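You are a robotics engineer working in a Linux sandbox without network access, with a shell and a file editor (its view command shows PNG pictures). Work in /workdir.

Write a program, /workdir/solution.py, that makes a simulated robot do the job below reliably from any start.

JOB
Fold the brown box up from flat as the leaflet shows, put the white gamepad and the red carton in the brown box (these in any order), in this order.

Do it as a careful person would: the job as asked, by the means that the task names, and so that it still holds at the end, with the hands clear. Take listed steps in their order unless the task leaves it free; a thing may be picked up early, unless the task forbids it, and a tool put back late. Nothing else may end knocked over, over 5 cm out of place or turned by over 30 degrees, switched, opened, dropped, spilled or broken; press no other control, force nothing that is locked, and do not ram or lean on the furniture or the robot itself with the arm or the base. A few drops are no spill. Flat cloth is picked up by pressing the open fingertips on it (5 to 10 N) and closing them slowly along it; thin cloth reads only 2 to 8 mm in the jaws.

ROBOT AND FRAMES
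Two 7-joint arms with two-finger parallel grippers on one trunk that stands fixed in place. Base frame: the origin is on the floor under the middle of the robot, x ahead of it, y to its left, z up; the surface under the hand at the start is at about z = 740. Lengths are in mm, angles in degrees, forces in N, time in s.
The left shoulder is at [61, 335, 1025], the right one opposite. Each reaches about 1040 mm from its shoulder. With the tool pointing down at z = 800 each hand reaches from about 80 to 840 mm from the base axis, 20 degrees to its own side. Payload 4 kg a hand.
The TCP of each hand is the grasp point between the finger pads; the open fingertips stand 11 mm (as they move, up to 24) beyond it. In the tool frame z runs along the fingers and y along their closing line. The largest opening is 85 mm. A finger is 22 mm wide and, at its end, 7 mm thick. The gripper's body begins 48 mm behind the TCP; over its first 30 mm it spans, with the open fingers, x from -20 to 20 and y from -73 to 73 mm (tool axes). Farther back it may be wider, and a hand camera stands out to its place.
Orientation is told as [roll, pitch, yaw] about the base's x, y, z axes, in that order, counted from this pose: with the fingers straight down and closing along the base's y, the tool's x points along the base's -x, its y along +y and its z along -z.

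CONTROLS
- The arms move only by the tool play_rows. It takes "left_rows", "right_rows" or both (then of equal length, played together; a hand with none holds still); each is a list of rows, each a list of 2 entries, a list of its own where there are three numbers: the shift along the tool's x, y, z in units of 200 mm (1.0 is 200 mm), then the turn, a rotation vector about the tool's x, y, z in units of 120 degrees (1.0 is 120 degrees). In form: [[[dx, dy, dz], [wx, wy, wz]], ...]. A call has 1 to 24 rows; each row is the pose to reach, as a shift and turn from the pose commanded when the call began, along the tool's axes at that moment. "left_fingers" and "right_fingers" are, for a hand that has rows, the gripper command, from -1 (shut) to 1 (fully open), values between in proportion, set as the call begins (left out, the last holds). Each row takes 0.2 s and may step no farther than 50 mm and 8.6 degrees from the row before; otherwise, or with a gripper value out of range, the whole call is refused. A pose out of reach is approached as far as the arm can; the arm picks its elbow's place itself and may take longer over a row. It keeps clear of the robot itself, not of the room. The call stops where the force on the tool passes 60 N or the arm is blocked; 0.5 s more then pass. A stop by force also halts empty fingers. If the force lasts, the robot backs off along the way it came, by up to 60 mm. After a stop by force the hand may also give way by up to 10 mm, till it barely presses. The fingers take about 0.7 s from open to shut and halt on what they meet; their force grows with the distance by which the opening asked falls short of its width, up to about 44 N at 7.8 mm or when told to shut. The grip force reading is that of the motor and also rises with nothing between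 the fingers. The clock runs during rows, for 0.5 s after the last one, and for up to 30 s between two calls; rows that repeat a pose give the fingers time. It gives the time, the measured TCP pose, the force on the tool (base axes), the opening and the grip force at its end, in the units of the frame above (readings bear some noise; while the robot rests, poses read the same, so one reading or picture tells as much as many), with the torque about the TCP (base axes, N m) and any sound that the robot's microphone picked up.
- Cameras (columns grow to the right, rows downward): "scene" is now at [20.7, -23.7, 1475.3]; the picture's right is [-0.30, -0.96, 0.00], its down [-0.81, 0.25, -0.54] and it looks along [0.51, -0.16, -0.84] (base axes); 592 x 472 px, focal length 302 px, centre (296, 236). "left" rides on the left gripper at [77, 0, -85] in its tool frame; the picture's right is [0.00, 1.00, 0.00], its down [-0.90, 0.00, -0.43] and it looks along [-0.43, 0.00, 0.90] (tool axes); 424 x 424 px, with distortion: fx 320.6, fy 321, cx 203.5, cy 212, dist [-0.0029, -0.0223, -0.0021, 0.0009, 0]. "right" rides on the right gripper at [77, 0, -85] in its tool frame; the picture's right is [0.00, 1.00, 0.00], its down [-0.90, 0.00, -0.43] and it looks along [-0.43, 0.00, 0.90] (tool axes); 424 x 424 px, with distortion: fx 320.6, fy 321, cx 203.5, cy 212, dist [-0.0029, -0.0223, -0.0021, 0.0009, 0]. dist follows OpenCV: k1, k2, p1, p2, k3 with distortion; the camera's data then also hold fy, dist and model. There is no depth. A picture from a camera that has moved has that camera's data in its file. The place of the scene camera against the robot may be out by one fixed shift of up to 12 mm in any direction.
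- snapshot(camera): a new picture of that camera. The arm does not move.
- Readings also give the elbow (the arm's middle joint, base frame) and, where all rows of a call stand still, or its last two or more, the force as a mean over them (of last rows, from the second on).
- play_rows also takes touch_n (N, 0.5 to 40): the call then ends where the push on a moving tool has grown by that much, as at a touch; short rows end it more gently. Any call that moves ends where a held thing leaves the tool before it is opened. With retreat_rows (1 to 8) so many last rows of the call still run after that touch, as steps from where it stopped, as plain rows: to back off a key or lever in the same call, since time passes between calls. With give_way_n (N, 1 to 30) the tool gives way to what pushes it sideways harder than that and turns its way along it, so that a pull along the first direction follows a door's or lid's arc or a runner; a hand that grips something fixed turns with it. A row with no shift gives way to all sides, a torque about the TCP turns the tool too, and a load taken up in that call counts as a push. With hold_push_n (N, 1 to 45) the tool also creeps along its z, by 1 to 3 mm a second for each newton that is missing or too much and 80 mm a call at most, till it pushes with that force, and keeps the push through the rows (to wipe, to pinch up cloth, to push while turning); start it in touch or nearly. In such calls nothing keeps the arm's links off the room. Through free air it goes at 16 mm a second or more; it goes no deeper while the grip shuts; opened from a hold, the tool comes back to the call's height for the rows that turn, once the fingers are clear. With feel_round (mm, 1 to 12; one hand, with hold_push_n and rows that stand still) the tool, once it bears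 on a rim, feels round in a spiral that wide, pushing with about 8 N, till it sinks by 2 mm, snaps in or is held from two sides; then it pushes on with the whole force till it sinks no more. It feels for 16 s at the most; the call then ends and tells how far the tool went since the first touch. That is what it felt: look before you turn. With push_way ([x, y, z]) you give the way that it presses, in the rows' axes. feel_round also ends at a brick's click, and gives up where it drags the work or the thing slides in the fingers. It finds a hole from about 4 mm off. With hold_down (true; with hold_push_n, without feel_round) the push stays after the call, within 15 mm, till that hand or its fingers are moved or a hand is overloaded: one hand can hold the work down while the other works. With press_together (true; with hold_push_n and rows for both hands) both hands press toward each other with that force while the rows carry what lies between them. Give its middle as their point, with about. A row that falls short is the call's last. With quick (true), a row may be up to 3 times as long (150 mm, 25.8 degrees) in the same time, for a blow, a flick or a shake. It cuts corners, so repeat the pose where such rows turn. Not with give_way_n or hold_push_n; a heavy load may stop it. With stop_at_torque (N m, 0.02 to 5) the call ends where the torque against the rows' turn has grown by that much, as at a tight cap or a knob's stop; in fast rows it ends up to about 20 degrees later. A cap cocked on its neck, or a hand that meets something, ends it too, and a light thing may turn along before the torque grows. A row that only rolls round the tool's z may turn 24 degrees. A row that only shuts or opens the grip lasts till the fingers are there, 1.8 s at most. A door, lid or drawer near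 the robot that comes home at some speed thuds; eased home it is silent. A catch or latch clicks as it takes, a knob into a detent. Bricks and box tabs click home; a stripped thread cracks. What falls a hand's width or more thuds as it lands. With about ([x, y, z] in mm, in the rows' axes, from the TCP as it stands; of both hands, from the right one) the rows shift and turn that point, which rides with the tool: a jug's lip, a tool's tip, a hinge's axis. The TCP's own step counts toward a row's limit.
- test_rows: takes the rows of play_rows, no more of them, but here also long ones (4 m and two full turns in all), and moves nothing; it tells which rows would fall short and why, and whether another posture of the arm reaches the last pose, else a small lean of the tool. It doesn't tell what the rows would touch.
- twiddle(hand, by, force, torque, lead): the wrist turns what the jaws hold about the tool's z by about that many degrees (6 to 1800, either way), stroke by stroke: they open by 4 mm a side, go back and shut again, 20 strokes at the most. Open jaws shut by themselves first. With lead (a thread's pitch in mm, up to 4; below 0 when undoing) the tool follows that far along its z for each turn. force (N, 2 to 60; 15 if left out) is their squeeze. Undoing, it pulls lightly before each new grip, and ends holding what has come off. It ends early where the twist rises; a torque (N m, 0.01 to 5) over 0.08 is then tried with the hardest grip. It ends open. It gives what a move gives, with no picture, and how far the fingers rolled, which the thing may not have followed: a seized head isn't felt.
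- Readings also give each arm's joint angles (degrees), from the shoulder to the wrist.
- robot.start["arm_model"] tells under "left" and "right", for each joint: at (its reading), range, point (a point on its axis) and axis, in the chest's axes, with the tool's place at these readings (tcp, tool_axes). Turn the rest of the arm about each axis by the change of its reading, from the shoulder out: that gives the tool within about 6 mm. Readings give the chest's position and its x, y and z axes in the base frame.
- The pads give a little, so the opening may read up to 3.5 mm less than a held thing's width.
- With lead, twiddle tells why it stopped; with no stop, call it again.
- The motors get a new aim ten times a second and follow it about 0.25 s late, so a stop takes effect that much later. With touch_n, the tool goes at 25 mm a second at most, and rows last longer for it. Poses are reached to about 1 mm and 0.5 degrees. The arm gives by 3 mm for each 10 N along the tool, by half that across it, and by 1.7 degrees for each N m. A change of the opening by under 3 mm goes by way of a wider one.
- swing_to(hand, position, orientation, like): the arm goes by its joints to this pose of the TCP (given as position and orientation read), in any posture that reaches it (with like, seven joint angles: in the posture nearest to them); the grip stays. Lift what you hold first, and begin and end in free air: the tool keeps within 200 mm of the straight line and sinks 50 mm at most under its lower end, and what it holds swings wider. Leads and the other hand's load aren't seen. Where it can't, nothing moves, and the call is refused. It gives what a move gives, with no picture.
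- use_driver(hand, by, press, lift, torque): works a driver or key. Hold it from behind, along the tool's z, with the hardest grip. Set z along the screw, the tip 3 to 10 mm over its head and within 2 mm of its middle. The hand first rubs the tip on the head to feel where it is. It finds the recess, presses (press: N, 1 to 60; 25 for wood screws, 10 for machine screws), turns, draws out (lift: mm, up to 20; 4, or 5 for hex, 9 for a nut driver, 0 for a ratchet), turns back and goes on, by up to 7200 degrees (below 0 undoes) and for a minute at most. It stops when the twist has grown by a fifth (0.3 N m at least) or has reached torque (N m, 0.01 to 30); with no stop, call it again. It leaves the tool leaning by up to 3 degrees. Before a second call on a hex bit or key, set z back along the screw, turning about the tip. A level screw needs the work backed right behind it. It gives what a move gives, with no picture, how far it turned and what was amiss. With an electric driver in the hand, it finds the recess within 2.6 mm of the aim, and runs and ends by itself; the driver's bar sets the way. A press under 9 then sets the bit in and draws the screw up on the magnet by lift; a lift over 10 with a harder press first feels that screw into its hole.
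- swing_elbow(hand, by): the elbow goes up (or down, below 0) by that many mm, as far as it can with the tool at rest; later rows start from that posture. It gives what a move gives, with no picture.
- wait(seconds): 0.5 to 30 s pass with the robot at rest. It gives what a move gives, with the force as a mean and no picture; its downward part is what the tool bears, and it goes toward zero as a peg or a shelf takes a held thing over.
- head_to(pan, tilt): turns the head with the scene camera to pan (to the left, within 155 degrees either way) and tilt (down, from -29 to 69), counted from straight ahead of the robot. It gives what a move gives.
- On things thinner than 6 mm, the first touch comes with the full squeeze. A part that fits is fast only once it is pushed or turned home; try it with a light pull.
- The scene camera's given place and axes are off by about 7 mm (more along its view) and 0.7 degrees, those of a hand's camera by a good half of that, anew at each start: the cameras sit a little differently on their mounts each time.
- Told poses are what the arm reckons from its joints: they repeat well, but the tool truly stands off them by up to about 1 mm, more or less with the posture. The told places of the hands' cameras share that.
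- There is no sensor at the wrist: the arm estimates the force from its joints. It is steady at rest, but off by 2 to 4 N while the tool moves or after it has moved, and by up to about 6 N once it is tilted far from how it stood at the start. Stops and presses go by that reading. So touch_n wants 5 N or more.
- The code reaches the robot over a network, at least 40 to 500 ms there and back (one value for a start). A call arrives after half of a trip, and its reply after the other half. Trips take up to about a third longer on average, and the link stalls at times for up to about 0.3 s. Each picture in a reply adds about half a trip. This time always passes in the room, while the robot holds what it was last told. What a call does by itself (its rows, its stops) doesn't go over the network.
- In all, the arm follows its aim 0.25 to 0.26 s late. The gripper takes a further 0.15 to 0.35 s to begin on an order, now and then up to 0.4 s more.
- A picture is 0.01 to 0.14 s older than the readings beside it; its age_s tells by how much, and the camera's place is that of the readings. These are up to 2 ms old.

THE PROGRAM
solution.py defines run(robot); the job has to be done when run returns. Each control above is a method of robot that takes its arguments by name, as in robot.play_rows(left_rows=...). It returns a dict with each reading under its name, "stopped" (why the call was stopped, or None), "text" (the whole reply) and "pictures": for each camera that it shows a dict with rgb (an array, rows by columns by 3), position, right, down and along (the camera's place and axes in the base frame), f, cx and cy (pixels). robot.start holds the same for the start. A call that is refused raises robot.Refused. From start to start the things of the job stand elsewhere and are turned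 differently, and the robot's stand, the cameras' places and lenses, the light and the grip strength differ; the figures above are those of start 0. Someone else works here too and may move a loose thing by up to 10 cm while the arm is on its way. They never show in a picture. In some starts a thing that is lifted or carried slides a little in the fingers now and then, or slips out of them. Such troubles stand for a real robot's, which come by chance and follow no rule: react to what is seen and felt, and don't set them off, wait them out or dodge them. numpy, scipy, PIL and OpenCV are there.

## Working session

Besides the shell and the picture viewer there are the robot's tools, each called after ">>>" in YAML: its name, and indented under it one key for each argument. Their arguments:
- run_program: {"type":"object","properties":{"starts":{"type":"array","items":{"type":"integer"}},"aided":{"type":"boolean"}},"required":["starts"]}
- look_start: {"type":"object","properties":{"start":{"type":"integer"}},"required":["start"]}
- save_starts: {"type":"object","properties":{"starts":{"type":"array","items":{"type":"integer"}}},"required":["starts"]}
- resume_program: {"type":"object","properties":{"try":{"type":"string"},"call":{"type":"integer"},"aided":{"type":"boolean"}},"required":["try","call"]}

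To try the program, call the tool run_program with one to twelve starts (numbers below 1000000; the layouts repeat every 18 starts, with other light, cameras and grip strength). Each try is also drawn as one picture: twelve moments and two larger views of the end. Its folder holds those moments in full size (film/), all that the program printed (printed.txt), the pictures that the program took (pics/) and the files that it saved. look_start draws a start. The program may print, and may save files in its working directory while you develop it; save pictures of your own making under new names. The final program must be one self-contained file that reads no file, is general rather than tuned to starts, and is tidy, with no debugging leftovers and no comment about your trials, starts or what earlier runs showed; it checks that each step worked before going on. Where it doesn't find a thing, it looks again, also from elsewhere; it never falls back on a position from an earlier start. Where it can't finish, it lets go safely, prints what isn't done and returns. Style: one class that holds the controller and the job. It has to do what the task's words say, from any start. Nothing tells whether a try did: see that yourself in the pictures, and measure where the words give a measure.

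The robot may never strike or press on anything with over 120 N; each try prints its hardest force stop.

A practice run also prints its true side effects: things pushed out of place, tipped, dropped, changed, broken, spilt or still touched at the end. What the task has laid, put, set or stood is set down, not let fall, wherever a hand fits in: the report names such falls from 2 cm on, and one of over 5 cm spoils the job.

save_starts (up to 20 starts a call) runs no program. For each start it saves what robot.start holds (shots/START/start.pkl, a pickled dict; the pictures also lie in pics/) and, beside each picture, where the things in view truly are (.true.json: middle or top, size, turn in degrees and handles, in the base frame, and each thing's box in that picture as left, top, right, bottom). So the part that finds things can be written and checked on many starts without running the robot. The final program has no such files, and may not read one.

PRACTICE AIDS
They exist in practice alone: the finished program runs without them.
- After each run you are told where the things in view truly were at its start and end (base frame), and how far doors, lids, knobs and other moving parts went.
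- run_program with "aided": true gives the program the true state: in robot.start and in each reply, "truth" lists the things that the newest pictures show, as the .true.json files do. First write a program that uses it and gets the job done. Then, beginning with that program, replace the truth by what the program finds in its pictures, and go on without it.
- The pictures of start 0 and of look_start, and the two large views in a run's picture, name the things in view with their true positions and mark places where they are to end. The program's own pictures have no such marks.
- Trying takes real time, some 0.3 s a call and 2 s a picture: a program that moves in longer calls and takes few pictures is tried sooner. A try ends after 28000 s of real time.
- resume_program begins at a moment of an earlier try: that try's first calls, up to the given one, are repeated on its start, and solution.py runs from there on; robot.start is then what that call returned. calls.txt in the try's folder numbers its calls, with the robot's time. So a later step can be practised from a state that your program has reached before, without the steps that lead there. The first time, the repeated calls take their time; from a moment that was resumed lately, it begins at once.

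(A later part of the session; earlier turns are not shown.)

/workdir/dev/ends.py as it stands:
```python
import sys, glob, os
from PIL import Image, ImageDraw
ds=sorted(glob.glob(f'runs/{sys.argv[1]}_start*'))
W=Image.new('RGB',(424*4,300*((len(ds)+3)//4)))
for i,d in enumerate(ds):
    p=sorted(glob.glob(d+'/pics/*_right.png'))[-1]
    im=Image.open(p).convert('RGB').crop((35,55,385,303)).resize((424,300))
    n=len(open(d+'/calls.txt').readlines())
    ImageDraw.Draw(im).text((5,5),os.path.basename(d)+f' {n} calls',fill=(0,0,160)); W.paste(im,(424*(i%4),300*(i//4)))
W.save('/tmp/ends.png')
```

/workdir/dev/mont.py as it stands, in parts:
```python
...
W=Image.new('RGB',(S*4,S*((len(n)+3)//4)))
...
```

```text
Done: the box is folded up and both things lie in it.

start 3009: the program ran to its end; ended at 661 s after 282 calls; force stops 0; side effects: none; picture: runs/059_start3009/film.png
truly, at the start (base frame, mm): brown box middle [515.0, 51.0, 741.0], turned 62.0 degrees; white gamepad middle [471.0, -350.0, 752.0], turned 3.0 degrees; brown box inside top [511.0, 53.0, 743.0], turned 62.0 degrees; red carton middle [589.0, -245.0, 755.0], turned -131.0 degrees; brown box back wall middle [428.0, 98.0, 741.0], turned to 0.0 degrees (shut 90.0, open 0.0); brown box left inner wall middle [415.0, -133.0, 741.0], turned to 0.0 degrees (shut 90.0, open 0.0); brown box right back ear middle [493.0, 216.0, 741.0], turned to 0.0 degrees (shut 90.0, open 0.0); brown box left front ear middle [536.0, -114.0, 741.0], turned to 0.0 degrees (shut 90.0, open 0.0); brown box left wall top middle [431.0, -103.0, 741.0], turned to 0.0 degrees (shut 90.0, open 0.0); brown box right outer wall middle [581.0, 174.0, 741.0], turned to 0.0 degrees (shut 90.0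, open 0.0); red tube cap middle [405.0, 291.0, 750.0], turned 90.0 degrees; brown box left outer wall middle [448.0, -72.0, 741.0], turned to 0.0 degrees (shut 90.0, open 0.0); brown box left back ear middle [365.0, -22.0, 741.0], turned to 0.0 degrees (shut 90.0, open 0.0); brown box right wall top middle [598.0, 205.0, 741.0], turned to 0.0 degrees (shut 90.0, open 0.0); swab tube middle [405.0, 354.0, 780.0], turned -90.0 degrees; brown box front wall middle [601.0, 4.0, 741.0], turned to 0.0 degrees (shut 90.0, open 0.0)
truly, at the end (base frame, mm): brown box middle [516.0, 52.0, 741.0], turned 61.0 degrees; white gamepad middle [526.0, 71.0, 755.0], turned 62.0 degrees; brown box inside top [512.0, 54.0, 743.0], turned 61.0 degrees; red carton middle [481.0, -11.0, 758.0], turned 152.0 degrees; swab tube middle [405.0, 354.0, 780.0], turned -90.0 degrees; red tube cap middle [405.0, 291.0, 750.0], turned 90.0 degrees; blue spray cap middle [405.0, 417.0, 753.0], turned 90.0 degrees; brown box right wall top middle [566.0, 144.0, 804.0], turned to 93.7 degrees (shut 90.0, open 0.0); dusting brush middle [405.0, 480.0, 777.0], turned -90.0 degrees; black tray middle [570.0, 425.0, 754.0], turned -90.0 degrees; brown box right outer wall middle [568.0, 147.0, 773.0], turned to 89.6 degrees (shut 90.0, open 0.0); brown box right inner wall middle [564.0, 141.0, 773.0], turned to 85.7 degrees (shut 90.0, open 0.0); brown box back wall middle [457.0, 84.0, 773.0], turned to 89.1 degrees (shut 90.0, open 0.0); pocket spray middle [405.0, 543.0, 783.0], turned -90.0 degrees; brown box left wall top middle [466.0, -40.0, 804.0], turned to 93.2 degrees (shut 90.0, open 0.0); brown box left outer wall middle [464.0, -43.0, 773.0], turned to 89.6 degrees (shut 90.0, open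 0.0)
truly, parts that move: brown box back wall turns from 90 (shut) to 0 (open) degrees: 0 at the start, 0 to 149.5 on the way, 89.1 at the end; brown box left inner wall turns from 90 (shut) to 0 (open) degrees: 0 at the start, -0.1 to 110.2 on the way, 86.1 at the end; brown box right back ear turns from 90 (shut) to 0 (open) degrees: 0 at the start, -38.5 to 161.6 on the way, 89.6 at the end; brown box left front ear turns from 90 (shut) to 0 (open) degrees: 0 at the start, -27.9 to 159.1 on the way, 89.6 at the end; brown box left wall top turns from 90 (shut) to 0 (open) degrees: 0 at the start, 0 to 98.5 on the way, 93.2 at the end; brown box right outer wall turns from 90 (shut) to 0 (open) degrees: 0 at the start, 0 to 90.4 on the way, 89.6 at the end; brown box left outer wall turns from 90 (shut) to 0 (open) degrees: 0 at the start, 0 to 90.4 on the way, 89.6 at the end; brown box left back ear turns from 90 (shut) to 0 (open) degrees: 0 at the start, -38.5 to 161 on the way, 89.6 at the end
Done: the box is folded up and both things lie in it.

start 3010: the program ran to its end; ended at 606 s after 238 calls; force stops 0; side effects: none; picture: runs/059_start3010/film.png
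truly, at the start (base frame, mm): brown box middle [626.0, 16.0, 741.0], turned 81.0 degrees; white gamepad middle [725.0, -367.0, 752.0], turned 55.0 degrees; brown box inside top [622.0, 17.0, 743.0], turned 81.0 degrees; red carton middle [562.0, -405.0, 755.0], turned -145.0 degrees; brown box back wall middle [529.0, 31.0, 741.0], turned to 0.0 degrees (shut 90.0, open 0.0); brown box right back ear middle [551.0, 164.0, 741.0], turned to 0.0 degrees (shut 90.0, open 0.0); brown box left back ear middle [509.0, -102.0, 741.0], turned to 0.0 degrees (shut 90.0, open 0.0); brown box right outer wall middle [647.0, 155.0, 741.0], turned to 0.0 degrees (shut 90.0, open 0.0); brown box right wall top middle [652.0, 189.0, 741.0], turned to 0.0 degrees (shut 90.0, open 0.0); brown box left outer wall middle [604.0, -122.0, 741.0], turned to 0.0 degrees (shut 90.0, open 0.0); brown box right inner wall middle [658.0, 223.0, 741.0], turned to 0.0 degrees (shut 90.0, open 0.0); red tube cap middle [605.0, 291.0, 750.0], turned 90.0 degrees; brown box left inner wall middle [594.0, -190.0, 741.0], turned to 0.0 degrees (shut 90.0, open 0.0); brown box left wall top middle [599.0, -156.0, 741.0], turned to 0.0 degrees (shut 90.0, open 0.0); brown box front wall middle [723.0, 1.0, 741.0], turned to 0.0 degrees (shut 90.0, open 0.0); swab tube middle [605.0, 354.0, 780.0], turned -90.0 degrees
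truly, at the end (base frame, mm): brown box middle [624.0, 17.0, 741.0], turned 81.0 degrees; white gamepad middle [628.0, 38.0, 755.0], turned 81.0 degrees; brown box inside top [621.0, 17.0, 743.0], turned 81.0 degrees; red carton middle [612.0, -55.0, 758.0], turned 171.0 degrees; swab tube middle [605.0, 354.0, 780.0], turned -90.0 degrees; red tube cap middle [605.0, 291.0, 750.0], turned 90.0 degrees; blue spray cap middle [605.0, 417.0, 753.0], turned 90.0 degrees; dusting brush middle [605.0, 480.0, 777.0], turned -90.0 degrees; brown box right wall top middle [640.0, 121.0, 805.0], turned to 88.7 degrees (shut 90.0, open 0.0); brown box left wall top middle [609.0, -87.0, 804.0], turned to 93.0 degrees (shut 90.0, open 0.0); brown box right outer wall middle [641.0, 124.0, 773.0], turned to 89.5 degrees (shut 90.0, open 0.0); brown box left outer wall middle [608.0, -90.0, 773.0], turned to 89.5 degrees (shut 90.0, open 0.0); brown box right inner wall middle [640.0, 117.0, 774.0], turned to 90.7 degrees (shut 90.0, open 0.0); pocket spray middle [605.0, 543.0, 783.0], turned -90.0 degrees; brown box back wall middle [557.0, 27.0, 773.0], turned to 87.0 degrees (shut 90.0, open 0.0); black tray middle [770.0, 425.0, 754.0], turned -90.0 degrees
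truly, parts that move: brown box back wall turns from 90 (shut) to 0 (open) degrees: 0 at the start, 0 to 147 on the way, 87 at the end; brown box right back ear turns from 90 (shut) to 0 (open) degrees: 0 at the start, -27.9 to 160.2 on the way, 89.6 at the end; brown box left back ear turns from 90 (shut) to 0 (open) degrees: 0 at the start, -27.9 to 162 on the way, 89.6 at the end; brown box right outer wall turns from 90 (shut) to 0 (open) degrees: 0 at the start, 0 to 90.4 on the way, 89.5 at the end; brown box right wall top turns from 90 (shut) to 0 (open) degrees: 0 at the start, 0 to 99.7 on the way, 88.7 at the end; brown box left outer wall turns from 90 (shut) to 0 (open) degrees: 0 at the start, 0 to 90.4 on the way, 89.5 at the end; brown box right inner wall turns from 90 (shut) to 0 (open) degrees: 0 at the start, 0 to 112.4 on the way, 90.7 at the end; brown box left inner wall turns from 90 (shut) to 0 (open) degrees: 0 at the start, 0 to 112.1 on the way, 86.4 at the end
Done: the box is folded up and both things lie in it.

start 3011: the program ran to its end; ended at 729 s after 245 calls; force stops 0; side effects: none; picture: runs/059_start3011/film.png
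truly, at the start (base frame, mm): brown box middle [398.0, -155.0, 741.0], turned 75.0 degrees; white gamepad middle [537.0, -368.0, 752.0], turned -12.0 degrees; brown box inside top [394.0, -154.0, 743.0], turned 75.0 degrees; red carton middle [562.0, -180.0, 755.0], turned -9.0 degrees; brown box left wall top middle [354.0, -325.0, 741.0], turned to 0.0 degrees (shut 90.0, open 0.0); brown box left outer wall middle [363.0, -291.0, 741.0], turned to 0.0 degrees (shut 90.0, open 0.0); brown box left inner wall middle [345.0, -358.0, 741.0], turned to 0.0 degrees (shut 90.0, open 0.0); brown box left back ear middle [270.0, -261.0, 741.0], turned to 0.0 degrees (shut 90.0, open 0.0); brown box left front ear middle [458.0, -310.0, 741.0], turned to 0.0 degrees (shut 90.0, open 0.0); brown box right back ear middle [339.0, -1.0, 741.0], turned to 0.0 degrees (shut 90.0, open 0.0); brown box right outer wall middle [434.0, -20.0, 741.0], turned to 0.0 degrees (shut 90.0, open 0.0); brown box right wall top middle [442.0, 14.0, 741.0], turned to 0.0 degrees (shut 90.0, open 0.0); brown box right inner wall middle [451.0, 47.0, 741.0], turned to 0.0 degrees (shut 90.0, open 0.0); brown box back wall middle [303.0, -131.0, 741.0], turned to 0.0 degrees (shut 90.0, open 0.0); brown box right front ear middle [526.0, -50.0, 741.0], turned to 0.0 degrees (shut 90.0, open 0.0); brown box front wall middle [493.0, -180.0, 741.0], turned to 0.0 degrees (shut 90.0, open 0.0)
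truly, at the end (base frame, mm): brown box middle [401.0, -158.0, 741.0], turned 76.0 degrees; white gamepad middle [405.0, -136.0, 755.0], turned 76.0 degrees; brown box inside top [397.0, -157.0, 743.0], turned 76.0 degrees; red carton middle [383.0, -228.0, 758.0], turned -14.0 degrees; brown box left wall top middle [376.0, -260.0, 804.0], turned to 93.8 degrees (shut 90.0, open 0.0); brown box left front ear middle [412.0, -269.0, 773.0], turned to 89.6 degrees (shut 90.0, open 0.0); brown box left outer wall middle [375.0, -263.0, 773.0], turned to 89.6 degrees (shut 90.0, open 0.0); brown box left inner wall middle [377.0, -256.0, 773.0], turned to 85.5 degrees (shut 90.0, open 0.0); brown box left back ear middle [340.0, -251.0, 772.0], turned to 89.6 degrees (shut 90.0, open 0.0); swab tube middle [305.0, 354.0, 780.0], turned -90.0 degrees; brown box front wall middle [467.0, -174.0, 773.0], turned to 87.7 degrees (shut 90.0, open 0.0); black tray middle [470.0, 425.0, 754.0], turned -90.0 degrees; red tube cap middle [305.0, 291.0, 750.0], turned 90.0 degrees; brown box back wall middle [336.0, -142.0, 773.0], turned to 89.3 degrees (shut 90.0, open 0.0); blue spray cap middle [305.0, 417.0, 753.0], turned 90.0 degrees; dusting brush middle [305.0, 480.0, 777.0], turned -90.0 degrees
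truly, parts that move: brown box left wall top turns from 90 (shut) to 0 (open) degrees: 0 at the start, -0.1 to 98.9 on the way, 93.8 at the end; brown box left outer wall turns from 90 (shut) to 0 (open) degrees: 0 at the start, 0 to 90.5 on the way, 89.6 at the end; brown box left inner wall turns from 90 (shut) to 0 (open) degrees: 0 at the start, 0 to 108.4 on the way, 85.5 at the end; brown box left back ear turns from 90 (shut) to 0 (open) degrees: 0 at the start, -38.9 to 167.1 on the way, 89.6 at the end; brown box left front ear turns from 90 (shut) to 0 (open) degrees: 0 at the start, -30.9 to 159.6 on the way, 89.6 at the end; brown box right back ear turns from 90 (shut) to 0 (open) degrees: 0 at the start, -38.9 to 160.4 on the way, 89.6 at the end; brown box right outer wall turns from 90 (shut) to 0 (open) degrees: 0 at the start, 0 to 90.5 on the way, 89.6 at the end; brown box right wall top turns from 90 (shut) to 0 (open) degrees: 0 at the start, 0 to 99.8 on the way, 93.5 at the end
Done: the box is folded up and both things lie in it.

start 3012: the program ran to its end; ended at 633 s after 244 calls; force stops 0; side effects: none; picture: runs/059_start3012/film.png
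truly, at the start (base frame, mm): brown box middle [513.0, -55.0, 741.0], turned -94.0 degrees; white gamepad middle [534.0, -390.0, 752.0], turned -77.0 degrees; brown box inside top [517.0, -55.0, 743.0], turned -94.0 degrees; red carton middle [372.0, -284.0, 755.0], turned 61.0 degrees; brown box left front ear middle [427.0, 87.0, 741.0], turned to 0.0 degrees (shut 90.0, open 0.0); brown box front wall middle [415.0, -48.0, 741.0], turned to 0.0 degrees (shut 90.0, open 0.0); brown box left outer wall middle [524.0, 85.0, 741.0], turned to 0.0 degrees (shut 90.0, open 0.0); brown box left wall top middle [526.0, 120.0, 741.0], turned to 0.0 degrees (shut 90.0, open 0.0); brown box left inner wall middle [529.0, 154.0, 741.0], turned to 0.0 degrees (shut 90.0, open 0.0); brown box left back ear middle [620.0, 72.0, 741.0], turned to 0.0 degrees (shut 90.0, open 0.0); brown box back wall middle [611.0, -62.0, 741.0], turned to 0.0 degrees (shut 90.0, open 0.0); brown box right front ear middle [407.0, -182.0, 741.0], turned to 0.0 degrees (shut 90.0, open 0.0); brown box right outer wall middle [503.0, -194.0, 741.0], turned to 0.0 degrees (shut 90.0, open 0.0); brown box right inner wall middle [498.0, -263.0, 741.0], turned to 0.0 degrees (shut 90.0, open 0.0); brown box right wall top middle [500.0, -229.0, 741.0], turned to 0.0 degrees (shut 90.0, open 0.0); brown box right back ear middle [600.0, -196.0, 741.0], turned to 0.0 degrees (shut 90.0, open 0.0)
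truly, at the end (base frame, mm): brown box middle [516.0, -56.0, 741.0], turned -95.0 degrees; white gamepad middle [516.0, -36.0, 755.0], turned -95.0 degrees; brown box inside top [520.0, -57.0, 743.0], turned -95.0 degrees; red carton middle [506.0, -130.0, 758.0], turned -5.0 degrees; swab tube middle [405.0, 354.0, 780.0], turned -90.0 degrees; brown box right wall top middle [506.0, -161.0, 804.0], turned to 94.1 degrees (shut 90.0, open 0.0); red tube cap middle [405.0, 291.0, 750.0], turned 90.0 degrees; blue spray cap middle [405.0, 417.0, 753.0], turned 90.0 degrees; brown box right outer wall middle [506.0, -164.0, 773.0], turned to 89.6 degrees (shut 90.0, open 0.0); brown box right inner wall middle [506.0, -157.0, 773.0], turned to 85.2 degrees (shut 90.0, open 0.0); dusting brush middle [405.0, 480.0, 777.0], turned -90.0 degrees; black tray middle [570.0, 425.0, 754.0], turned -90.0 degrees; pocket spray middle [405.0, 543.0, 783.0], turned -90.0 degrees; brown box left wall top middle [525.0, 48.0, 805.0], turned to 89.6 degrees (shut 90.0, open 0.0); brown box front wall middle [449.0, -50.0, 773.0], turned to 89.3 degrees (shut 90.0, open 0.0); brown box left outer wall middle [525.0, 52.0, 773.0], turned to 89.5 degrees (shut 90.0, open 0.0)
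truly, parts that move: brown box left front ear turns from 90 (shut) to 0 (open) degrees: 0 at the start, -40.9 to 161.3 on the way, 89.6 at the end; brown box front wall turns from 90 (shut) to 0 (open) degrees: 0 at the start, 0 to 150.1 on the way, 89.3 at the end; brown box left outer wall turns from 90 (shut) to 0 (open) degrees: 0 at the start, 0 to 90.4 on the way, 89.5 at the end; brown box left wall top turns from 90 (shut) to 0 (open) degrees: 0 at the start, 0 to 99.2 on the way, 89.6 at the end; brown box left inner wall turns from 90 (shut) to 0 (open) degrees: 0 at the start, 0 to 110.8 on the way, 89.7 at the end; brown box left back ear turns from 90 (shut) to 0 (open) degrees: 0 at the start, -27.9 to 158.2 on the way, 89.6 at the end; brown box back wall turns from 90 (shut) to 0 (open) degrees: 0 at the start, 0 to 146.8 on the way, 87.1 at the end; brown box right front ear turns from 90 (shut) to 0 (open) degrees: 0 at the start, -40.9 to 162.3 on the way, 89.6 at the end
Done: the box is folded up and both things lie in it.

start 3013: the program ran to its end; ended at 547 s after 238 calls; force stops 0; side effects: none; picture: runs/059_start3013/film.png
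truly, at the start (base frame, mm): brown box middle [529.0, -48.0, 741.0], turned 88.0 degrees; white gamepad middle [458.0, -380.0, 752.0], turned 139.0 degrees; brown box inside top [525.0, -48.0, 743.0], turned 88.0 degrees; red carton middle [585.0, -379.0, 755.0], turned 45.0 degrees; brown box back wall middle [431.0, -45.0, 741.0], turned to 0.0 degrees (shut 90.0, open 0.0); brown box right back ear middle [437.0, 90.0, 741.0], turned to 0.0 degrees (shut 90.0, open 0.0); brown box left back ear middle [427.0, -179.0, 741.0], turned to 0.0 degrees (shut 90.0, open 0.0); brown box right outer wall middle [534.0, 91.0, 741.0], turned to 0.0 degrees (shut 90.0, open 0.0); brown box right wall top middle [536.0, 126.0, 741.0], turned to 0.0 degrees (shut 90.0, open 0.0); brown box right inner wall middle [537.0, 161.0, 741.0], turned to 0.0 degrees (shut 90.0, open 0.0); brown box left outer wall middle [523.0, -188.0, 741.0], turned to 0.0 degrees (shut 90.0, open 0.0); brown box front wall middle [627.0, -52.0, 741.0], turned to 0.0 degrees (shut 90.0, open 0.0); brown box left wall top middle [522.0, -223.0, 741.0], turned to 0.0 degrees (shut 90.0, open 0.0); brown box right front ear middle [631.0, 83.0, 741.0], turned to 0.0 degrees (shut 90.0, open 0.0); red tube cap middle [405.0, 291.0, 750.0], turned 90.0 degrees; brown box left inner wall middle [520.0, -257.0, 741.0], turned to 0.0 degrees (shut 90.0, open 0.0)
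truly, at the end (base frame, mm): brown box middle [530.0, -48.0, 741.0], turned 88.0 degrees; white gamepad middle [530.0, -30.0, 755.0], turned 87.0 degrees; brown box inside top [526.0, -48.0, 743.0], turned 88.0 degrees; red carton middle [525.0, -125.0, 758.0], turned -3.0 degrees; swab tube middle [405.0, 354.0, 780.0], turned -90.0 degrees; red tube cap middle [405.0, 291.0, 750.0], turned 90.0 degrees; brown box left wall top middle [525.0, -153.0, 805.0], turned to 90.2 degrees (shut 90.0, open 0.0); blue spray cap middle [405.0, 417.0, 753.0], turned 90.0 degrees; dusting brush middle [405.0, 480.0, 777.0], turned -90.0 degrees; brown box left outer wall middle [525.0, -157.0, 773.0], turned to 89.5 degrees (shut 90.0, open 0.0); brown box left inner wall middle [525.0, -149.0, 773.0], turned to 89.2 degrees (shut 90.0, open 0.0); black tray middle [570.0, 425.0, 754.0], turned -90.0 degrees; pocket spray middle [405.0, 543.0, 783.0], turned -90.0 degrees; brown box right wall top middle [534.0, 57.0, 804.0], turned to 93.0 degrees (shut 90.0, open 0.0); brown box back wall middle [462.0, -45.0, 773.0], turned to 88.2 degrees (shut 90.0, open 0.0); brown box right outer wall middle [534.0, 60.0, 773.0], turned to 89.6 degrees (shut 90.0, open 0.0)
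truly, parts that move: brown box back wall turns from 90 (shut) to 0 (open) degrees: 0 at the start, 0 to 148.3 on the way, 88.2 at the end; brown box right back ear turns from 90 (shut) to 0 (open) degrees: 0 at the start, -33.5 to 160 on the way, 89.6 at the end; brown box left back ear turns from 90 (shut) to 0 (open) degrees: 0 at the start, -33.5 to 160.6 on the way, 89.6 at the end; brown box right outer wall turns from 90 (shut) to 0 (open) degrees: 0 at the start, 0 to 90.4 on the way, 89.6 at the end; brown box right wall top turns from 90 (shut) to 0 (open) degrees: 0 at the start, 0 to 99.9 on the way, 93 at the end; brown box right inner wall turns from 90 (shut) to 0 (open) degrees: 0 at the start, 0 to 109.8 on the way, 86.4 at the end; brown box left outer wall turns from 90 (shut) to 0 (open) degrees: 0 at the start, 0 to 90.4 on the way, 89.5 at the end; brown box front wall turns from 90 (shut) to 0 (open) degrees: 0 at the start, 0 to 146.9 on the way, 87.5 at the end
Done: the box is folded up and both things lie in it.

start 3014: the program ran to its end; ended at 620 s after 237 calls; force stops 0; side effects: none; picture: runs/059_start3014/film.png
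truly, at the start (base frame, mm): brown box middle [415.0, 9.0, 741.0], turned -83.0 degrees; white gamepad middle [442.0, -353.0, 752.0], turned -59.0 degrees; brown box inside top [418.0, 9.0, 743.0], turned -83.0 degrees; red carton middle [546.0, -376.0, 755.0], turned -76.0 degrees; brown box back wall middle [512.0, 20.0, 741.0], turned to 0.0 degrees (shut 90.0, open 0.0); brown box left back ear middle [494.0, 154.0, 741.0], turned to 0.0 degrees (shut 90.0, open 0.0); brown box left outer wall middle [398.0, 148.0, 741.0], turned to 0.0 degrees (shut 90.0, open 0.0); brown box left wall top middle [393.0, 182.0, 741.0], turned to 0.0 degrees (shut 90.0, open 0.0); brown box front wall middle [317.0, -3.0, 741.0], turned to 0.0 degrees (shut 90.0, open 0.0); brown box right back ear middle [527.0, -114.0, 741.0], turned to 0.0 degrees (shut 90.0, open 0.0); brown box left front ear middle [302.0, 131.0, 741.0], turned to 0.0 degrees (shut 90.0, open 0.0); brown box right outer wall middle [431.0, -130.0, 741.0], turned to 0.0 degrees (shut 90.0, open 0.0); brown box left inner wall middle [389.0, 216.0, 741.0], turned to 0.0 degrees (shut 90.0, open 0.0); brown box right wall top middle [436.0, -165.0, 741.0], turned to 0.0 degrees (shut 90.0, open 0.0); brown box right front ear middle [335.0, -137.0, 741.0], turned to 0.0 degrees (shut 90.0, open 0.0); brown box right inner wall middle [440.0, -199.0, 741.0], turned to 0.0 degrees (shut 90.0, open 0.0)
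truly, at the end (base frame, mm): brown box middle [414.0, 7.0, 741.0], turned -83.0 degrees; white gamepad middle [409.0, 28.0, 755.0], turned -83.0 degrees; brown box inside top [418.0, 7.0, 743.0], turned -83.0 degrees; red carton middle [421.0, -63.0, 758.0], turned 7.0 degrees; swab tube middle [305.0, 354.0, 780.0], turned -90.0 degrees; black tray middle [470.0, 425.0, 754.0], turned -90.0 degrees; brown box left wall top middle [401.0, 111.0, 804.0], turned to 93.2 degrees (shut 90.0, open 0.0); brown box right wall top middle [427.0, -98.0, 804.0], turned to 93.9 degrees (shut 90.0, open 0.0); red tube cap middle [305.0, 291.0, 750.0], turned 90.0 degrees; blue spray cap middle [305.0, 417.0, 753.0], turned 90.0 degrees; brown box left outer wall middle [401.0, 115.0, 773.0], turned to 89.6 degrees (shut 90.0, open 0.0); brown box left inner wall middle [402.0, 108.0, 773.0], turned to 86.2 degrees (shut 90.0, open 0.0); brown box right outer wall middle [427.0, -101.0, 773.0], turned to 89.6 degrees (shut 90.0, open 0.0); dusting brush middle [305.0, 480.0, 777.0], turned -90.0 degrees; brown box right inner wall middle [426.0, -94.0, 773.0], turned to 85.5 degrees (shut 90.0, open 0.0); care kit leaflet middle [719.0, 415.0, 873.0], turned -90.0 degrees
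truly, parts that move: brown box back wall turns from 90 (shut) to 0 (open) degrees: 0 at the start, 0 to 146.9 on the way, 87.3 at the end; brown box left back ear turns from 90 (shut) to 0 (open) degrees: 0 at the start, -27.9 to 159.7 on the way, 89.6 at the end; brown box left outer wall turns from 90 (shut) to 0 (open) degrees: 0 at the start, 0 to 90.4 on the way, 89.6 at the end; brown box left wall top turns from 90 (shut) to 0 (open) degrees: 0 at the start, 0 to 98.6 on the way, 93.2 at the end; brown box front wall turns from 90 (shut) to 0 (open) degrees: 0 at the start, 0 to 151 on the way, 90 at the end; brown box right back ear turns from 90 (shut) to 0 (open) degrees: 0 at the start, -27.9 to 157.8 on the way, 89.6 at the end; brown box left front ear turns from 90 (shut) to 0 (open) degrees: 0 at the start, -44.4 to 161.4 on the way, 89.6 at the end; brown box right outer wall turns from 90 (shut) to 0 (open) degrees: 0 at the start, 0 to 90.4 on the way, 89.6 at the end
Done: the box is folded up and both things lie in it.

start 3015: the program ran to its end; ended at 680 s after 282 calls; force stops 1, the hardest at 60 N; side effects: none; picture: runs/059_start3015/film.png
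truly, at the start (base frame, mm): brown box middle [637.0, -93.0, 741.0], turned 108.0 degrees; white gamepad middle [572.0, -384.0, 752.0], turned -7.0 degrees; brown box inside top [633.0, -94.0, 743.0], turned 108.0 degrees; red carton middle [711.0, -428.0, 755.0], turned -27.0 degrees; brown box right back ear middle [504.0, 6.0, 741.0], turned to 0.0 degrees (shut 90.0, open 0.0); brown box right inner wall middle [574.0, 106.0, 741.0], turned to 0.0 degrees (shut 90.0, open 0.0); brown box right wall top middle [585.0, 74.0, 741.0], turned to 0.0 degrees (shut 90.0, open 0.0); brown box right outer wall middle [595.0, 40.0, 741.0], turned to 0.0 degrees (shut 90.0, open 0.0); brown box left back ear middle [585.0, -251.0, 741.0], turned to 0.0 degrees (shut 90.0, open 0.0); brown box back wall middle [544.0, -123.0, 741.0], turned to 0.0 degrees (shut 90.0, open 0.0); red tube cap middle [505.0, 241.0, 750.0], turned 90.0 degrees; swab tube middle [505.0, 304.0, 780.0], turned -90.0 degrees; brown box left inner wall middle [700.0, -293.0, 741.0], turned to 0.0 degrees (shut 90.0, open 0.0); brown box left wall top middle [690.0, -260.0, 741.0], turned to 0.0 degrees (shut 90.0, open 0.0); brown box left outer wall middle [679.0, -227.0, 741.0], turned to 0.0 degrees (shut 90.0, open 0.0); brown box right front ear middle [689.0, 64.0, 741.0], turned to 0.0 degrees (shut 90.0, open 0.0)
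truly, at the end (base frame, mm): brown box middle [644.0, -91.0, 741.0], turned 108.0 degrees; white gamepad middle [635.0, -71.0, 755.0], turned -72.0 degrees; brown box inside top [640.0, -92.0, 743.0], turned 108.0 degrees; red carton middle [664.0, -158.0, 758.0], turned 18.0 degrees; swab tube middle [505.0, 304.0, 780.0], turned -90.0 degrees; blue spray cap middle [505.0, 367.0, 753.0], turned 90.0 degrees; dusting brush middle [505.0, 430.0, 777.0], turned -90.0 degrees; red tube cap middle [505.0, 241.0, 750.0], turned 90.0 degrees; pocket spray middle [505.0, 493.0, 783.0], turned -90.0 degrees; brown box left back ear middle [641.0, -202.0, 773.0], turned to 89.6 degrees (shut 90.0, open 0.0); brown box left wall top middle [677.0, -190.0, 805.0], turned to 88.0 degrees (shut 90.0, open 0.0); brown box back wall middle [579.0, -112.0, 773.0], turned to 87.6 degrees (shut 90.0, open 0.0); black tray middle [670.0, 375.0, 754.0], turned -90.0 degrees; brown box left inner wall middle [676.0, -187.0, 774.0], turned to 91.3 degrees (shut 90.0, open 0.0); brown box right wall top middle [610.0, 9.0, 805.0], turned to 82.9 degrees (shut 90.0, open 0.0); brown box right outer wall middle [609.0, 12.0, 773.0], turned to 89.6 degrees (shut 90.0, open 0.0)
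truly, parts that move: brown box right back ear turns from 90 (shut) to 0 (open) degrees: 0 at the start, -28.8 to 160.7 on the way, 89.6 at the end; brown box right inner wall turns from 90 (shut) to 0 (open) degrees: 0 at the start, -0.1 to 110.8 on the way, 96.4 at the end; brown box right wall top turns from 90 (shut) to 0 (open) degrees: 0 at the start, -0.1 to 98.3 on the way, 82.9 at the end; brown box right outer wall turns from 90 (shut) to 0 (open) degrees: 0 at the start, 0 to 90.4 on the way, 89.6 at the end; brown box left back ear turns from 90 (shut) to 0 (open) degrees: 0 at the start, -28.8 to 161.9 on the way, 89.6 at the end; brown box back wall turns from 90 (shut) to 0 (open) degrees: 0 at the start, 0 to 147.2 on the way, 87.6 at the end; brown box left inner wall turns from 90 (shut) to 0 (open) degrees: 0 at the start, 0 to 113.3 on the way, 91.3 at the end; brown box left wall top turns from 90 (shut) to 0 (open) degrees: 0 at the start, 0 to 99.5 on the way, 88 at the end
Done: the box is folded up and both things lie in it.

start 3016: the program ran to its end; ended at 623 s after 241 calls; force stops 0; side effects: none; picture: runs/059_start3016/film.png
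truly, at the start (base frame, mm): brown box middle [415.0, -93.0, 741.0], turned -98.0 degrees; white gamepad middle [368.0, -397.0, 752.0], turned 67.0 degrees; brown box inside top [419.0, -93.0, 743.0], turned -98.0 degrees; red carton middle [564.0, -289.0, 755.0], turned -141.0 degrees; brown box left front ear middle [338.0, 55.0, 741.0], turned to 0.0 degrees (shut 90.0, open 0.0); brown box left outer wall middle [435.0, 46.0, 741.0], turned to 0.0 degrees (shut 90.0, open 0.0); brown box front wall middle [318.0, -79.0, 741.0], turned to 0.0 degrees (shut 90.0, open 0.0); brown box left wall top middle [440.0, 80.0, 741.0], turned to 0.0 degrees (shut 90.0, open 0.0); brown box left inner wall middle [445.0, 114.0, 741.0], turned to 0.0 degrees (shut 90.0, open 0.0); brown box right inner wall middle [385.0, -300.0, 741.0], turned to 0.0 degrees (shut 90.0, open 0.0); brown box left back ear middle [530.0, 27.0, 741.0], turned to 0.0 degrees (shut 90.0, open 0.0); brown box right wall top middle [390.0, -266.0, 741.0], turned to 0.0 degrees (shut 90.0, open 0.0); brown box right front ear middle [300.0, -212.0, 741.0], turned to 0.0 degrees (shut 90.0, open 0.0); brown box back wall middle [512.0, -107.0, 741.0], turned to 0.0 degrees (shut 90.0, open 0.0); brown box right outer wall middle [395.0, -231.0, 741.0], turned to 0.0 degrees (shut 90.0, open 0.0); red tube cap middle [305.0, 241.0, 750.0], turned 90.0 degrees
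truly, at the end (base frame, mm): brown box middle [416.0, -95.0, 741.0], turned -99.0 degrees; white gamepad middle [418.0, -75.0, 755.0], turned 81.0 degrees; brown box inside top [420.0, -95.0, 743.0], turned -99.0 degrees; red carton middle [401.0, -168.0, 758.0], turned 172.0 degrees; brown box right wall top middle [400.0, -199.0, 804.0], turned to 93.6 degrees (shut 90.0, open 0.0); brown box right outer wall middle [399.0, -202.0, 773.0], turned to 89.6 degrees (shut 90.0, open 0.0); black tray middle [470.0, 375.0, 754.0], turned -90.0 degrees; brown box right inner wall middle [400.0, -195.0, 773.0], turned to 85.8 degrees (shut 90.0, open 0.0); swab tube middle [305.0, 304.0, 780.0], turned -90.0 degrees; blue spray cap middle [305.0, 367.0, 753.0], turned 90.0 degrees; dusting brush middle [305.0, 430.0, 777.0], turned -90.0 degrees; red tube cap middle [305.0, 241.0, 750.0], turned 90.0 degrees; brown box back wall middle [482.0, -105.0, 773.0], turned to 88.6 degrees (shut 90.0, open 0.0); pocket spray middle [305.0, 493.0, 783.0], turned -90.0 degrees; care kit leaflet middle [719.0, 365.0, 873.0], turned -90.0 degrees; brown box front wall middle [350.0, -85.0, 773.0], turned to 89.5 degrees (shut 90.0, open 0.0)
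truly, parts that move: brown box left front ear turns from 90 (shut) to 0 (open) degrees: 0 at the start, -41.2 to 161.5 on the way, 89.6 at the end; brown box left outer wall turns from 90 (shut) to 0 (open) degrees: 0 at the start, 0 to 90.4 on the way, 89.6 at the end; brown box front wall turns from 90 (shut) to 0 (open) degrees: 0 at the start, 0 to 150.1 on the way, 89.5 at the end; brown box left wall top turns from 90 (shut) to 0 (open) degrees: 0 at the start, 0 to 99.4 on the way, 93.1 at the end; brown box left inner wall turns from 90 (shut) to 0 (open) degrees: 0 at the start, 0 to 110.7 on the way, 86.2 at the end; brown box right inner wall turns from 90 (shut) to 0 (open) degrees: 0 at the start, 0 to 111 on the way, 85.8 at the end; brown box left back ear turns from 90 (shut) to 0 (open) degrees: 0 at the start, -36 to 158.4 on the way, 89.6 at the end; brown box right wall top turns from 90 (shut) to 0 (open) degrees: 0 at the start, 0 to 99 on the way, 93.6 at the end
Done: the box is folded up and both things lie in it.

start 3017: the program ran to its end; ended at 551 s after 237 calls; force stops 0; side effects: none; picture: runs/059_start3017/film.png
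truly, at the start (base frame, mm): brown box middle [614.0, -88.0, 741.0], turned -100.0 degrees; white gamepad middle [493.0, -480.0, 752.0], turned 165.0 degrees; brown box inside top [618.0, -89.0, 743.0], turned -100.0 degrees; red carton middle [623.0, -443.0, 755.0], turned -127.0 degrees; pocket spray middle [455.0, 443.0, 783.0], turned -90.0 degrees; dusting brush middle [455.0, 380.0, 777.0], turned -90.0 degrees; blue spray cap middle [455.0, 317.0, 753.0], turned 90.0 degrees; brown box right inner wall middle [576.0, -294.0, 741.0], turned to 0.0 degrees (shut 90.0, open 0.0); swab tube middle [455.0, 254.0, 780.0], turned -90.0 degrees; brown box right wall top middle [582.0, -260.0, 741.0], turned to 0.0 degrees (shut 90.0, open 0.0); black tray middle [620.0, 325.0, 754.0], turned -90.0 degrees; brown box right outer wall middle [589.0, -226.0, 741.0], turned to 0.0 degrees (shut 90.0, open 0.0); brown box right front ear middle [495.0, -203.0, 741.0], turned to 0.0 degrees (shut 90.0, open 0.0); brown box right back ear middle [685.0, -238.0, 741.0], turned to 0.0 degrees (shut 90.0, open 0.0); red tube cap middle [455.0, 191.0, 750.0], turned 90.0 degrees; care kit leaflet middle [869.0, 315.0, 873.0], turned -90.0 degrees
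truly, at the end (base frame, mm): brown box middle [613.0, -87.0, 741.0], turned -99.0 degrees; white gamepad middle [615.0, -65.0, 755.0], turned 81.0 degrees; brown box inside top [617.0, -88.0, 743.0], turned -99.0 degrees; red carton middle [600.0, -159.0, 758.0], turned 171.0 degrees; swab tube middle [455.0, 254.0, 780.0], turned -90.0 degrees; dusting brush middle [455.0, 380.0, 777.0], turned -90.0 degrees; blue spray cap middle [455.0, 317.0, 753.0], turned 90.0 degrees; pocket spray middle [455.0, 443.0, 783.0], turned -90.0 degrees; brown box right wall top middle [596.0, -191.0, 804.0], turned to 93.8 degrees (shut 90.0, open 0.0); red tube cap middle [455.0, 191.0, 750.0], turned 90.0 degrees; brown box right outer wall middle [596.0, -194.0, 773.0], turned to 89.6 degrees (shut 90.0, open 0.0); brown box right inner wall middle [597.0, -187.0, 773.0], turned to 85.5 degrees (shut 90.0, open 0.0); black tray middle [620.0, 325.0, 754.0], turned -90.0 degrees; brown box front wall middle [547.0, -76.0, 773.0], turned to 89.3 degrees (shut 90.0, open 0.0); brown box back wall middle [681.0, -98.0, 773.0], turned to 86.7 degrees (shut 90.0, open 0.0); brown box left wall top middle [630.0, 17.0, 805.0], turned to 87.7 degrees (shut 90.0, open 0.0)
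truly, parts that move: brown box right inner wall turns from 90 (shut) to 0 (open) degrees: 0 at the start, 0 to 111 on the way, 85.5 at the end; brown box right wall top turns from 90 (shut) to 0 (open) degrees: 0 at the start, 0 to 99.5 on the way, 93.8 at the end; brown box right outer wall turns from 90 (shut) to 0 (open) degrees: 0 at the start, 0 to 90.4 on the way, 89.6 at the end; brown box right front ear turns from 90 (shut) to 0 (open) degrees: 0 at the start, -39.7 to 162.5 on the way, 89.6 at the end; brown box right back ear turns from 90 (shut) to 0 (open) degrees: 0 at the start, -26 to 157.5 on the way, 89.6 at the end; brown box left front ear turns from 90 (shut) to 0 (open) degrees: 0 at the start, -39.7 to 160.7 on the way, 89.6 at the end; brown box left inner wall turns from 90 (shut) to 0 (open) degrees: 0 at the start, 0 to 111.1 on the way, 91.6 at the end; brown box left wall top turns from 90 (shut) to 0 (open) degrees: 0 at the start, 0 to 98.7 on the way, 87.7 at the end
Done: the box is folded up and both things lie in it.
```

```bash
cd /workdir && python3 dev/ends.py 059 && for d in runs/059_*; do echo "$d $(grep -c head_to $d/calls.txt) heads; $(grep -v '^[0-9]* [0-9.]* s [a-z_]*$' $d/calls.txt | cut -c1-150 | tr '\n' '|')"; done
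```

```text
runs/059_start3006 3 heads; 
runs/059_start3007 3 heads; 
runs/059_start3008 3 heads; 
runs/059_start3009 3 heads; 
runs/059_start3010 3 heads; 
runs/059_start3011 3 heads; 
runs/059_start3012 3 heads; 
runs/059_start3013 3 heads; 
runs/059_start3014 3 heads; 
runs/059_start3015 4 heads; 
runs/059_start3016 3 heads; 
runs/059_start3017 3 heads; 
```

View /tmp/ends.png

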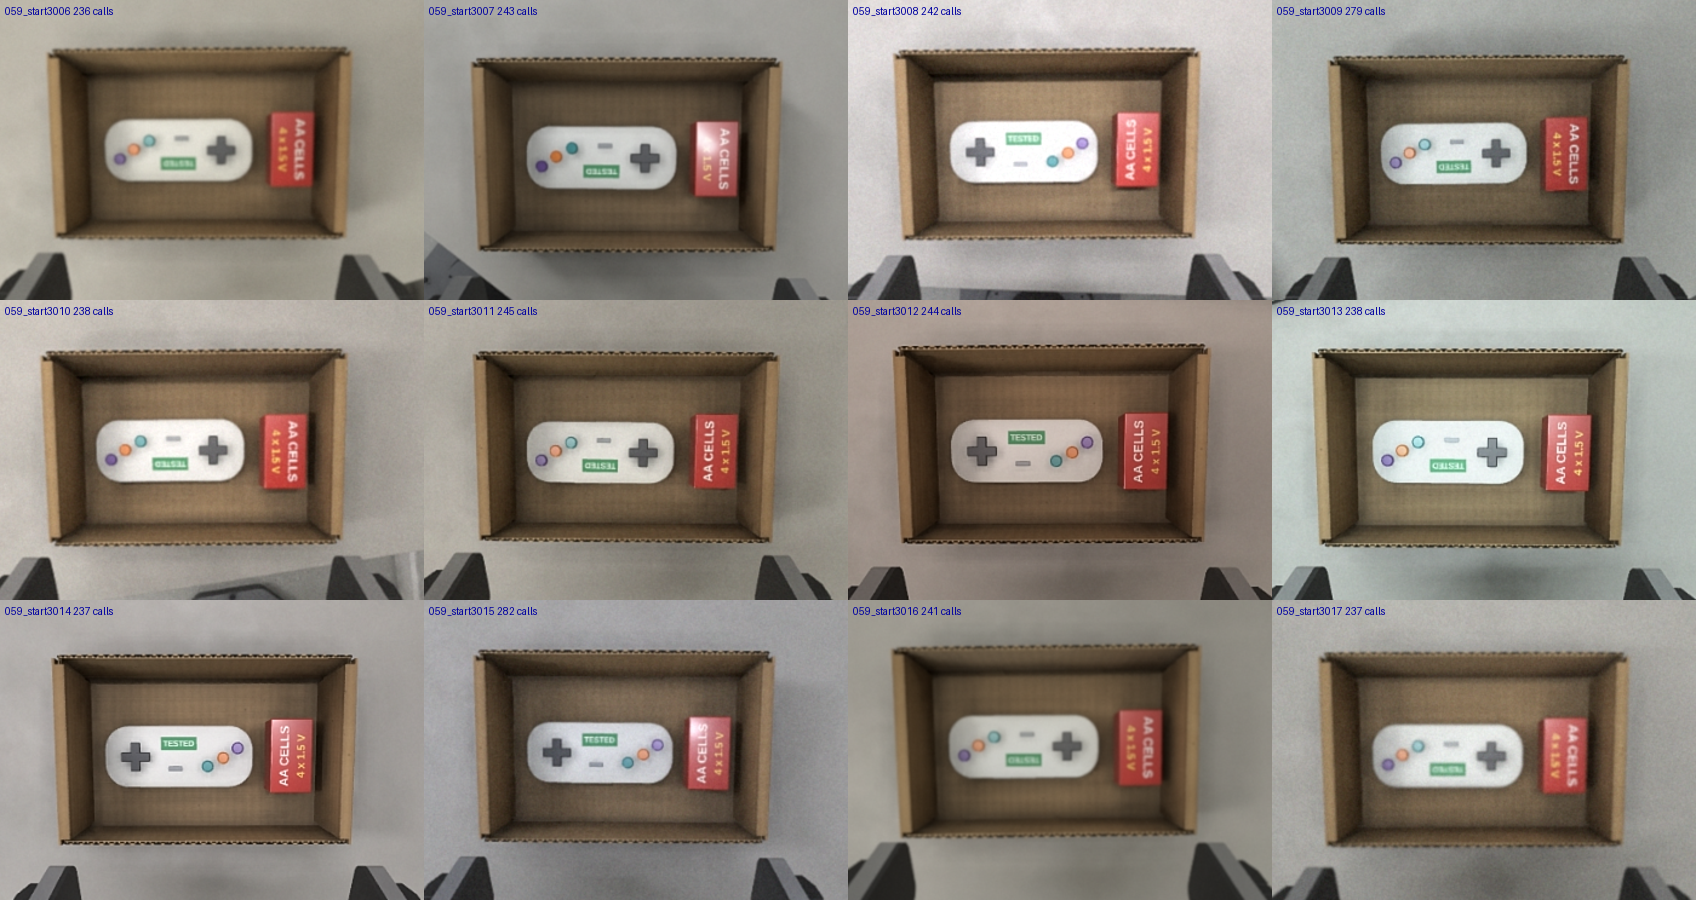

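```bash
cd /workdir && python3 - <<'E'
import glob,difflib
def seq(d): return [l.split() for l in open(d+'/calls.txt')]
ab={'play_rows':'p','snapshot':'S','swing_to':'w','wait':'W','head_to':'H'}
for s in (3006,3009,3015):
    q=seq(f'runs/059_start{s}'); print(s,''.join(ab[l[-1]]+(f'{l[0]} ' if l[-1]=='snapshot' else '') for l in q))
E
ls runs/059_start3009/pics/*.png | xargs -n1 basename | tr '\n' ' '; echo; ls runs/059_start3015/pics/*.png | xargs -n1 basename | tr '\n' ' '; cat dev/mont.py; ls runs/059_start3015
```

```text
3006 wwHS4 pwS7 wS9 pwS12 wS14 pwpppS20 pwpppppWppwS32 ppppS37 pwpppppWppwS49 ppwpppS56 pwppWppwS65 pwppWppS73 ppwpwppppS83 pwppWppwS92 pwppWppS100 pwpppwS107 pwpppwS114 ppppS119 pwpppppwS128 ppppS133 pwppppppppppppppppS152 ppwpwppppS162 pwpppppwS171 ppppS176 pwppppppppppppppppS195 ppwwpwS202 HS204 pwS207 ppS210 ppppppwS218 HS220 pwS223 ppS226 ppppppwS234 pw
3009 wwHS4 pwS7 wS9 pwS12 wS14 pwpppS20 pwpppppwS29 pwpppppwS38 pwpppppwS47 ppwpwppppS57 pwpppppWppwS69 ppwpwppppS79 pwpppppWppwS91 ppwpppS98 pwppWppwS107 pwppWppS115 ppwpwppppS125 pwppWppwS134 pwppWppS142 pwpppwS149 pwpppwS156 ppppS161 pwpppppwS170 ppppS175 pwpppppppppppppppppS195 ppwpwppppS205 pwpppppwS214 ppppS219 pwppppppppppppppppS238 ppwwpwS245 HS247 pwS250 ppS253 ppppppwS261 HS263 pwS266 ppS269 ppppppwS277 pw
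3015 wwHS4 pwS7 wS9 pwS12 wS14 pwpppS20 pwpppppWppwS32 pwppppwS40 pppwpwpppS50 pwpppppWppwS62 ppppS67 pwpppppWppwS79 ppwpppS86 pwppWppwS95 pwppWppS103 ppwpwppppS113 pwppWppwS122 pwppWppS130 pwpppwS137 pwpppwS144 ppppS149 pwpppppwS158 ppppS163 pwpppppppppppppppppS183 ppwpwppppS193 pwpppppwS202 ppppS207 pwppppppppppppppppS226 ppwwpwS233 HS235 pwS238 ppS241 ppppppwS249 HS251 pwS254 ppS257 pppwS262 pS264 HS266 pwS269 ppS272 ppppppwS280 pw
000_left.png 000_right.png 000_scene.png 006_scene.png 009_left.png 012_left.png 016_right.png 018_right.png 026_right.png 038_right.png 051_right.png 063_right.png 075_left.png 091_left.png 103_right.png 120_right.png 128_right.png 139_right.png 148_right.png 159_left.png 170_left.png 178_left.png 187_left.png 194_left.png 199_left.png 210_left.png 215_left.png 236_left.png 247_right.png 257_right.png 262_right.png 282_right.png 290_right.png 292_scene.png 295_right.png 298_right.png 307_right.png 309_scene.png 312_right.png 315_right.png 323_right.png 
000_left.png 000_right.png 000_scene.png 006_scene.png 010_left.png 012_left.png 016_right.png 019_right.png 026_right.png 044_right.png 054_right.png 066_right.png 082_right.png 088_right.png 104_right.png 112_right.png 123_right.png 132_right.png 144_left.png 155_left.png 163_left.png 172_left.png 179_left.png 184_left.png 194_left.png 200_left.png 221_left.png 232_right.png 242_right.png 247_right.png 267_right.png 275_right.png 277_scene.png 280_right.png 283_right.png 292_right.png 294_scene.png 297_right.png 300_right.png 305_right.png 307_right.png 309_scene.png 312_right.png 315_right.png 323_right.png import sys
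from PIL import Image, ImageDraw
d=f'runs/{sys.argv[1]}/pics/'; n=sys.argv[2:]
S=340
W=Image.new('RGB',(S*4,S*((len(n)+3)//4)))
for i,k in enumerate(n):
    im=Image.open(d+k+'.png').convert('RGB').resize((S,S)); ImageDraw.Draw(im).text((5,5),k,fill=(255,255,0)); W.paste(im,(S*(i%4),S*(i//4)))
W.save('/tmp/m.png')
calls.txt
film
film.png
pics
printed.txt
solution.py
```

```bash
cd /workdir && python3 dev/mont.py 059_start3009 026_right 038_right 051_right 063_right && cp /tmp/m.png /tmp/m1.png && python3 dev/mont.py 059_start3015 026_right 044_right 054_right 082_right 297_right 300_right 305_right 312_right && python3 -c "
from PIL import Image
a=Image.open('/tmp/m1.png');b=Image.open('/tmp/m.png');W=Image.new('RGB',(a.width,a.height+b.height));W.paste(a,(0,0));W.paste(b,(0,a.height));W.save('/tmp/m.png')"
```

```text
(no output)
```

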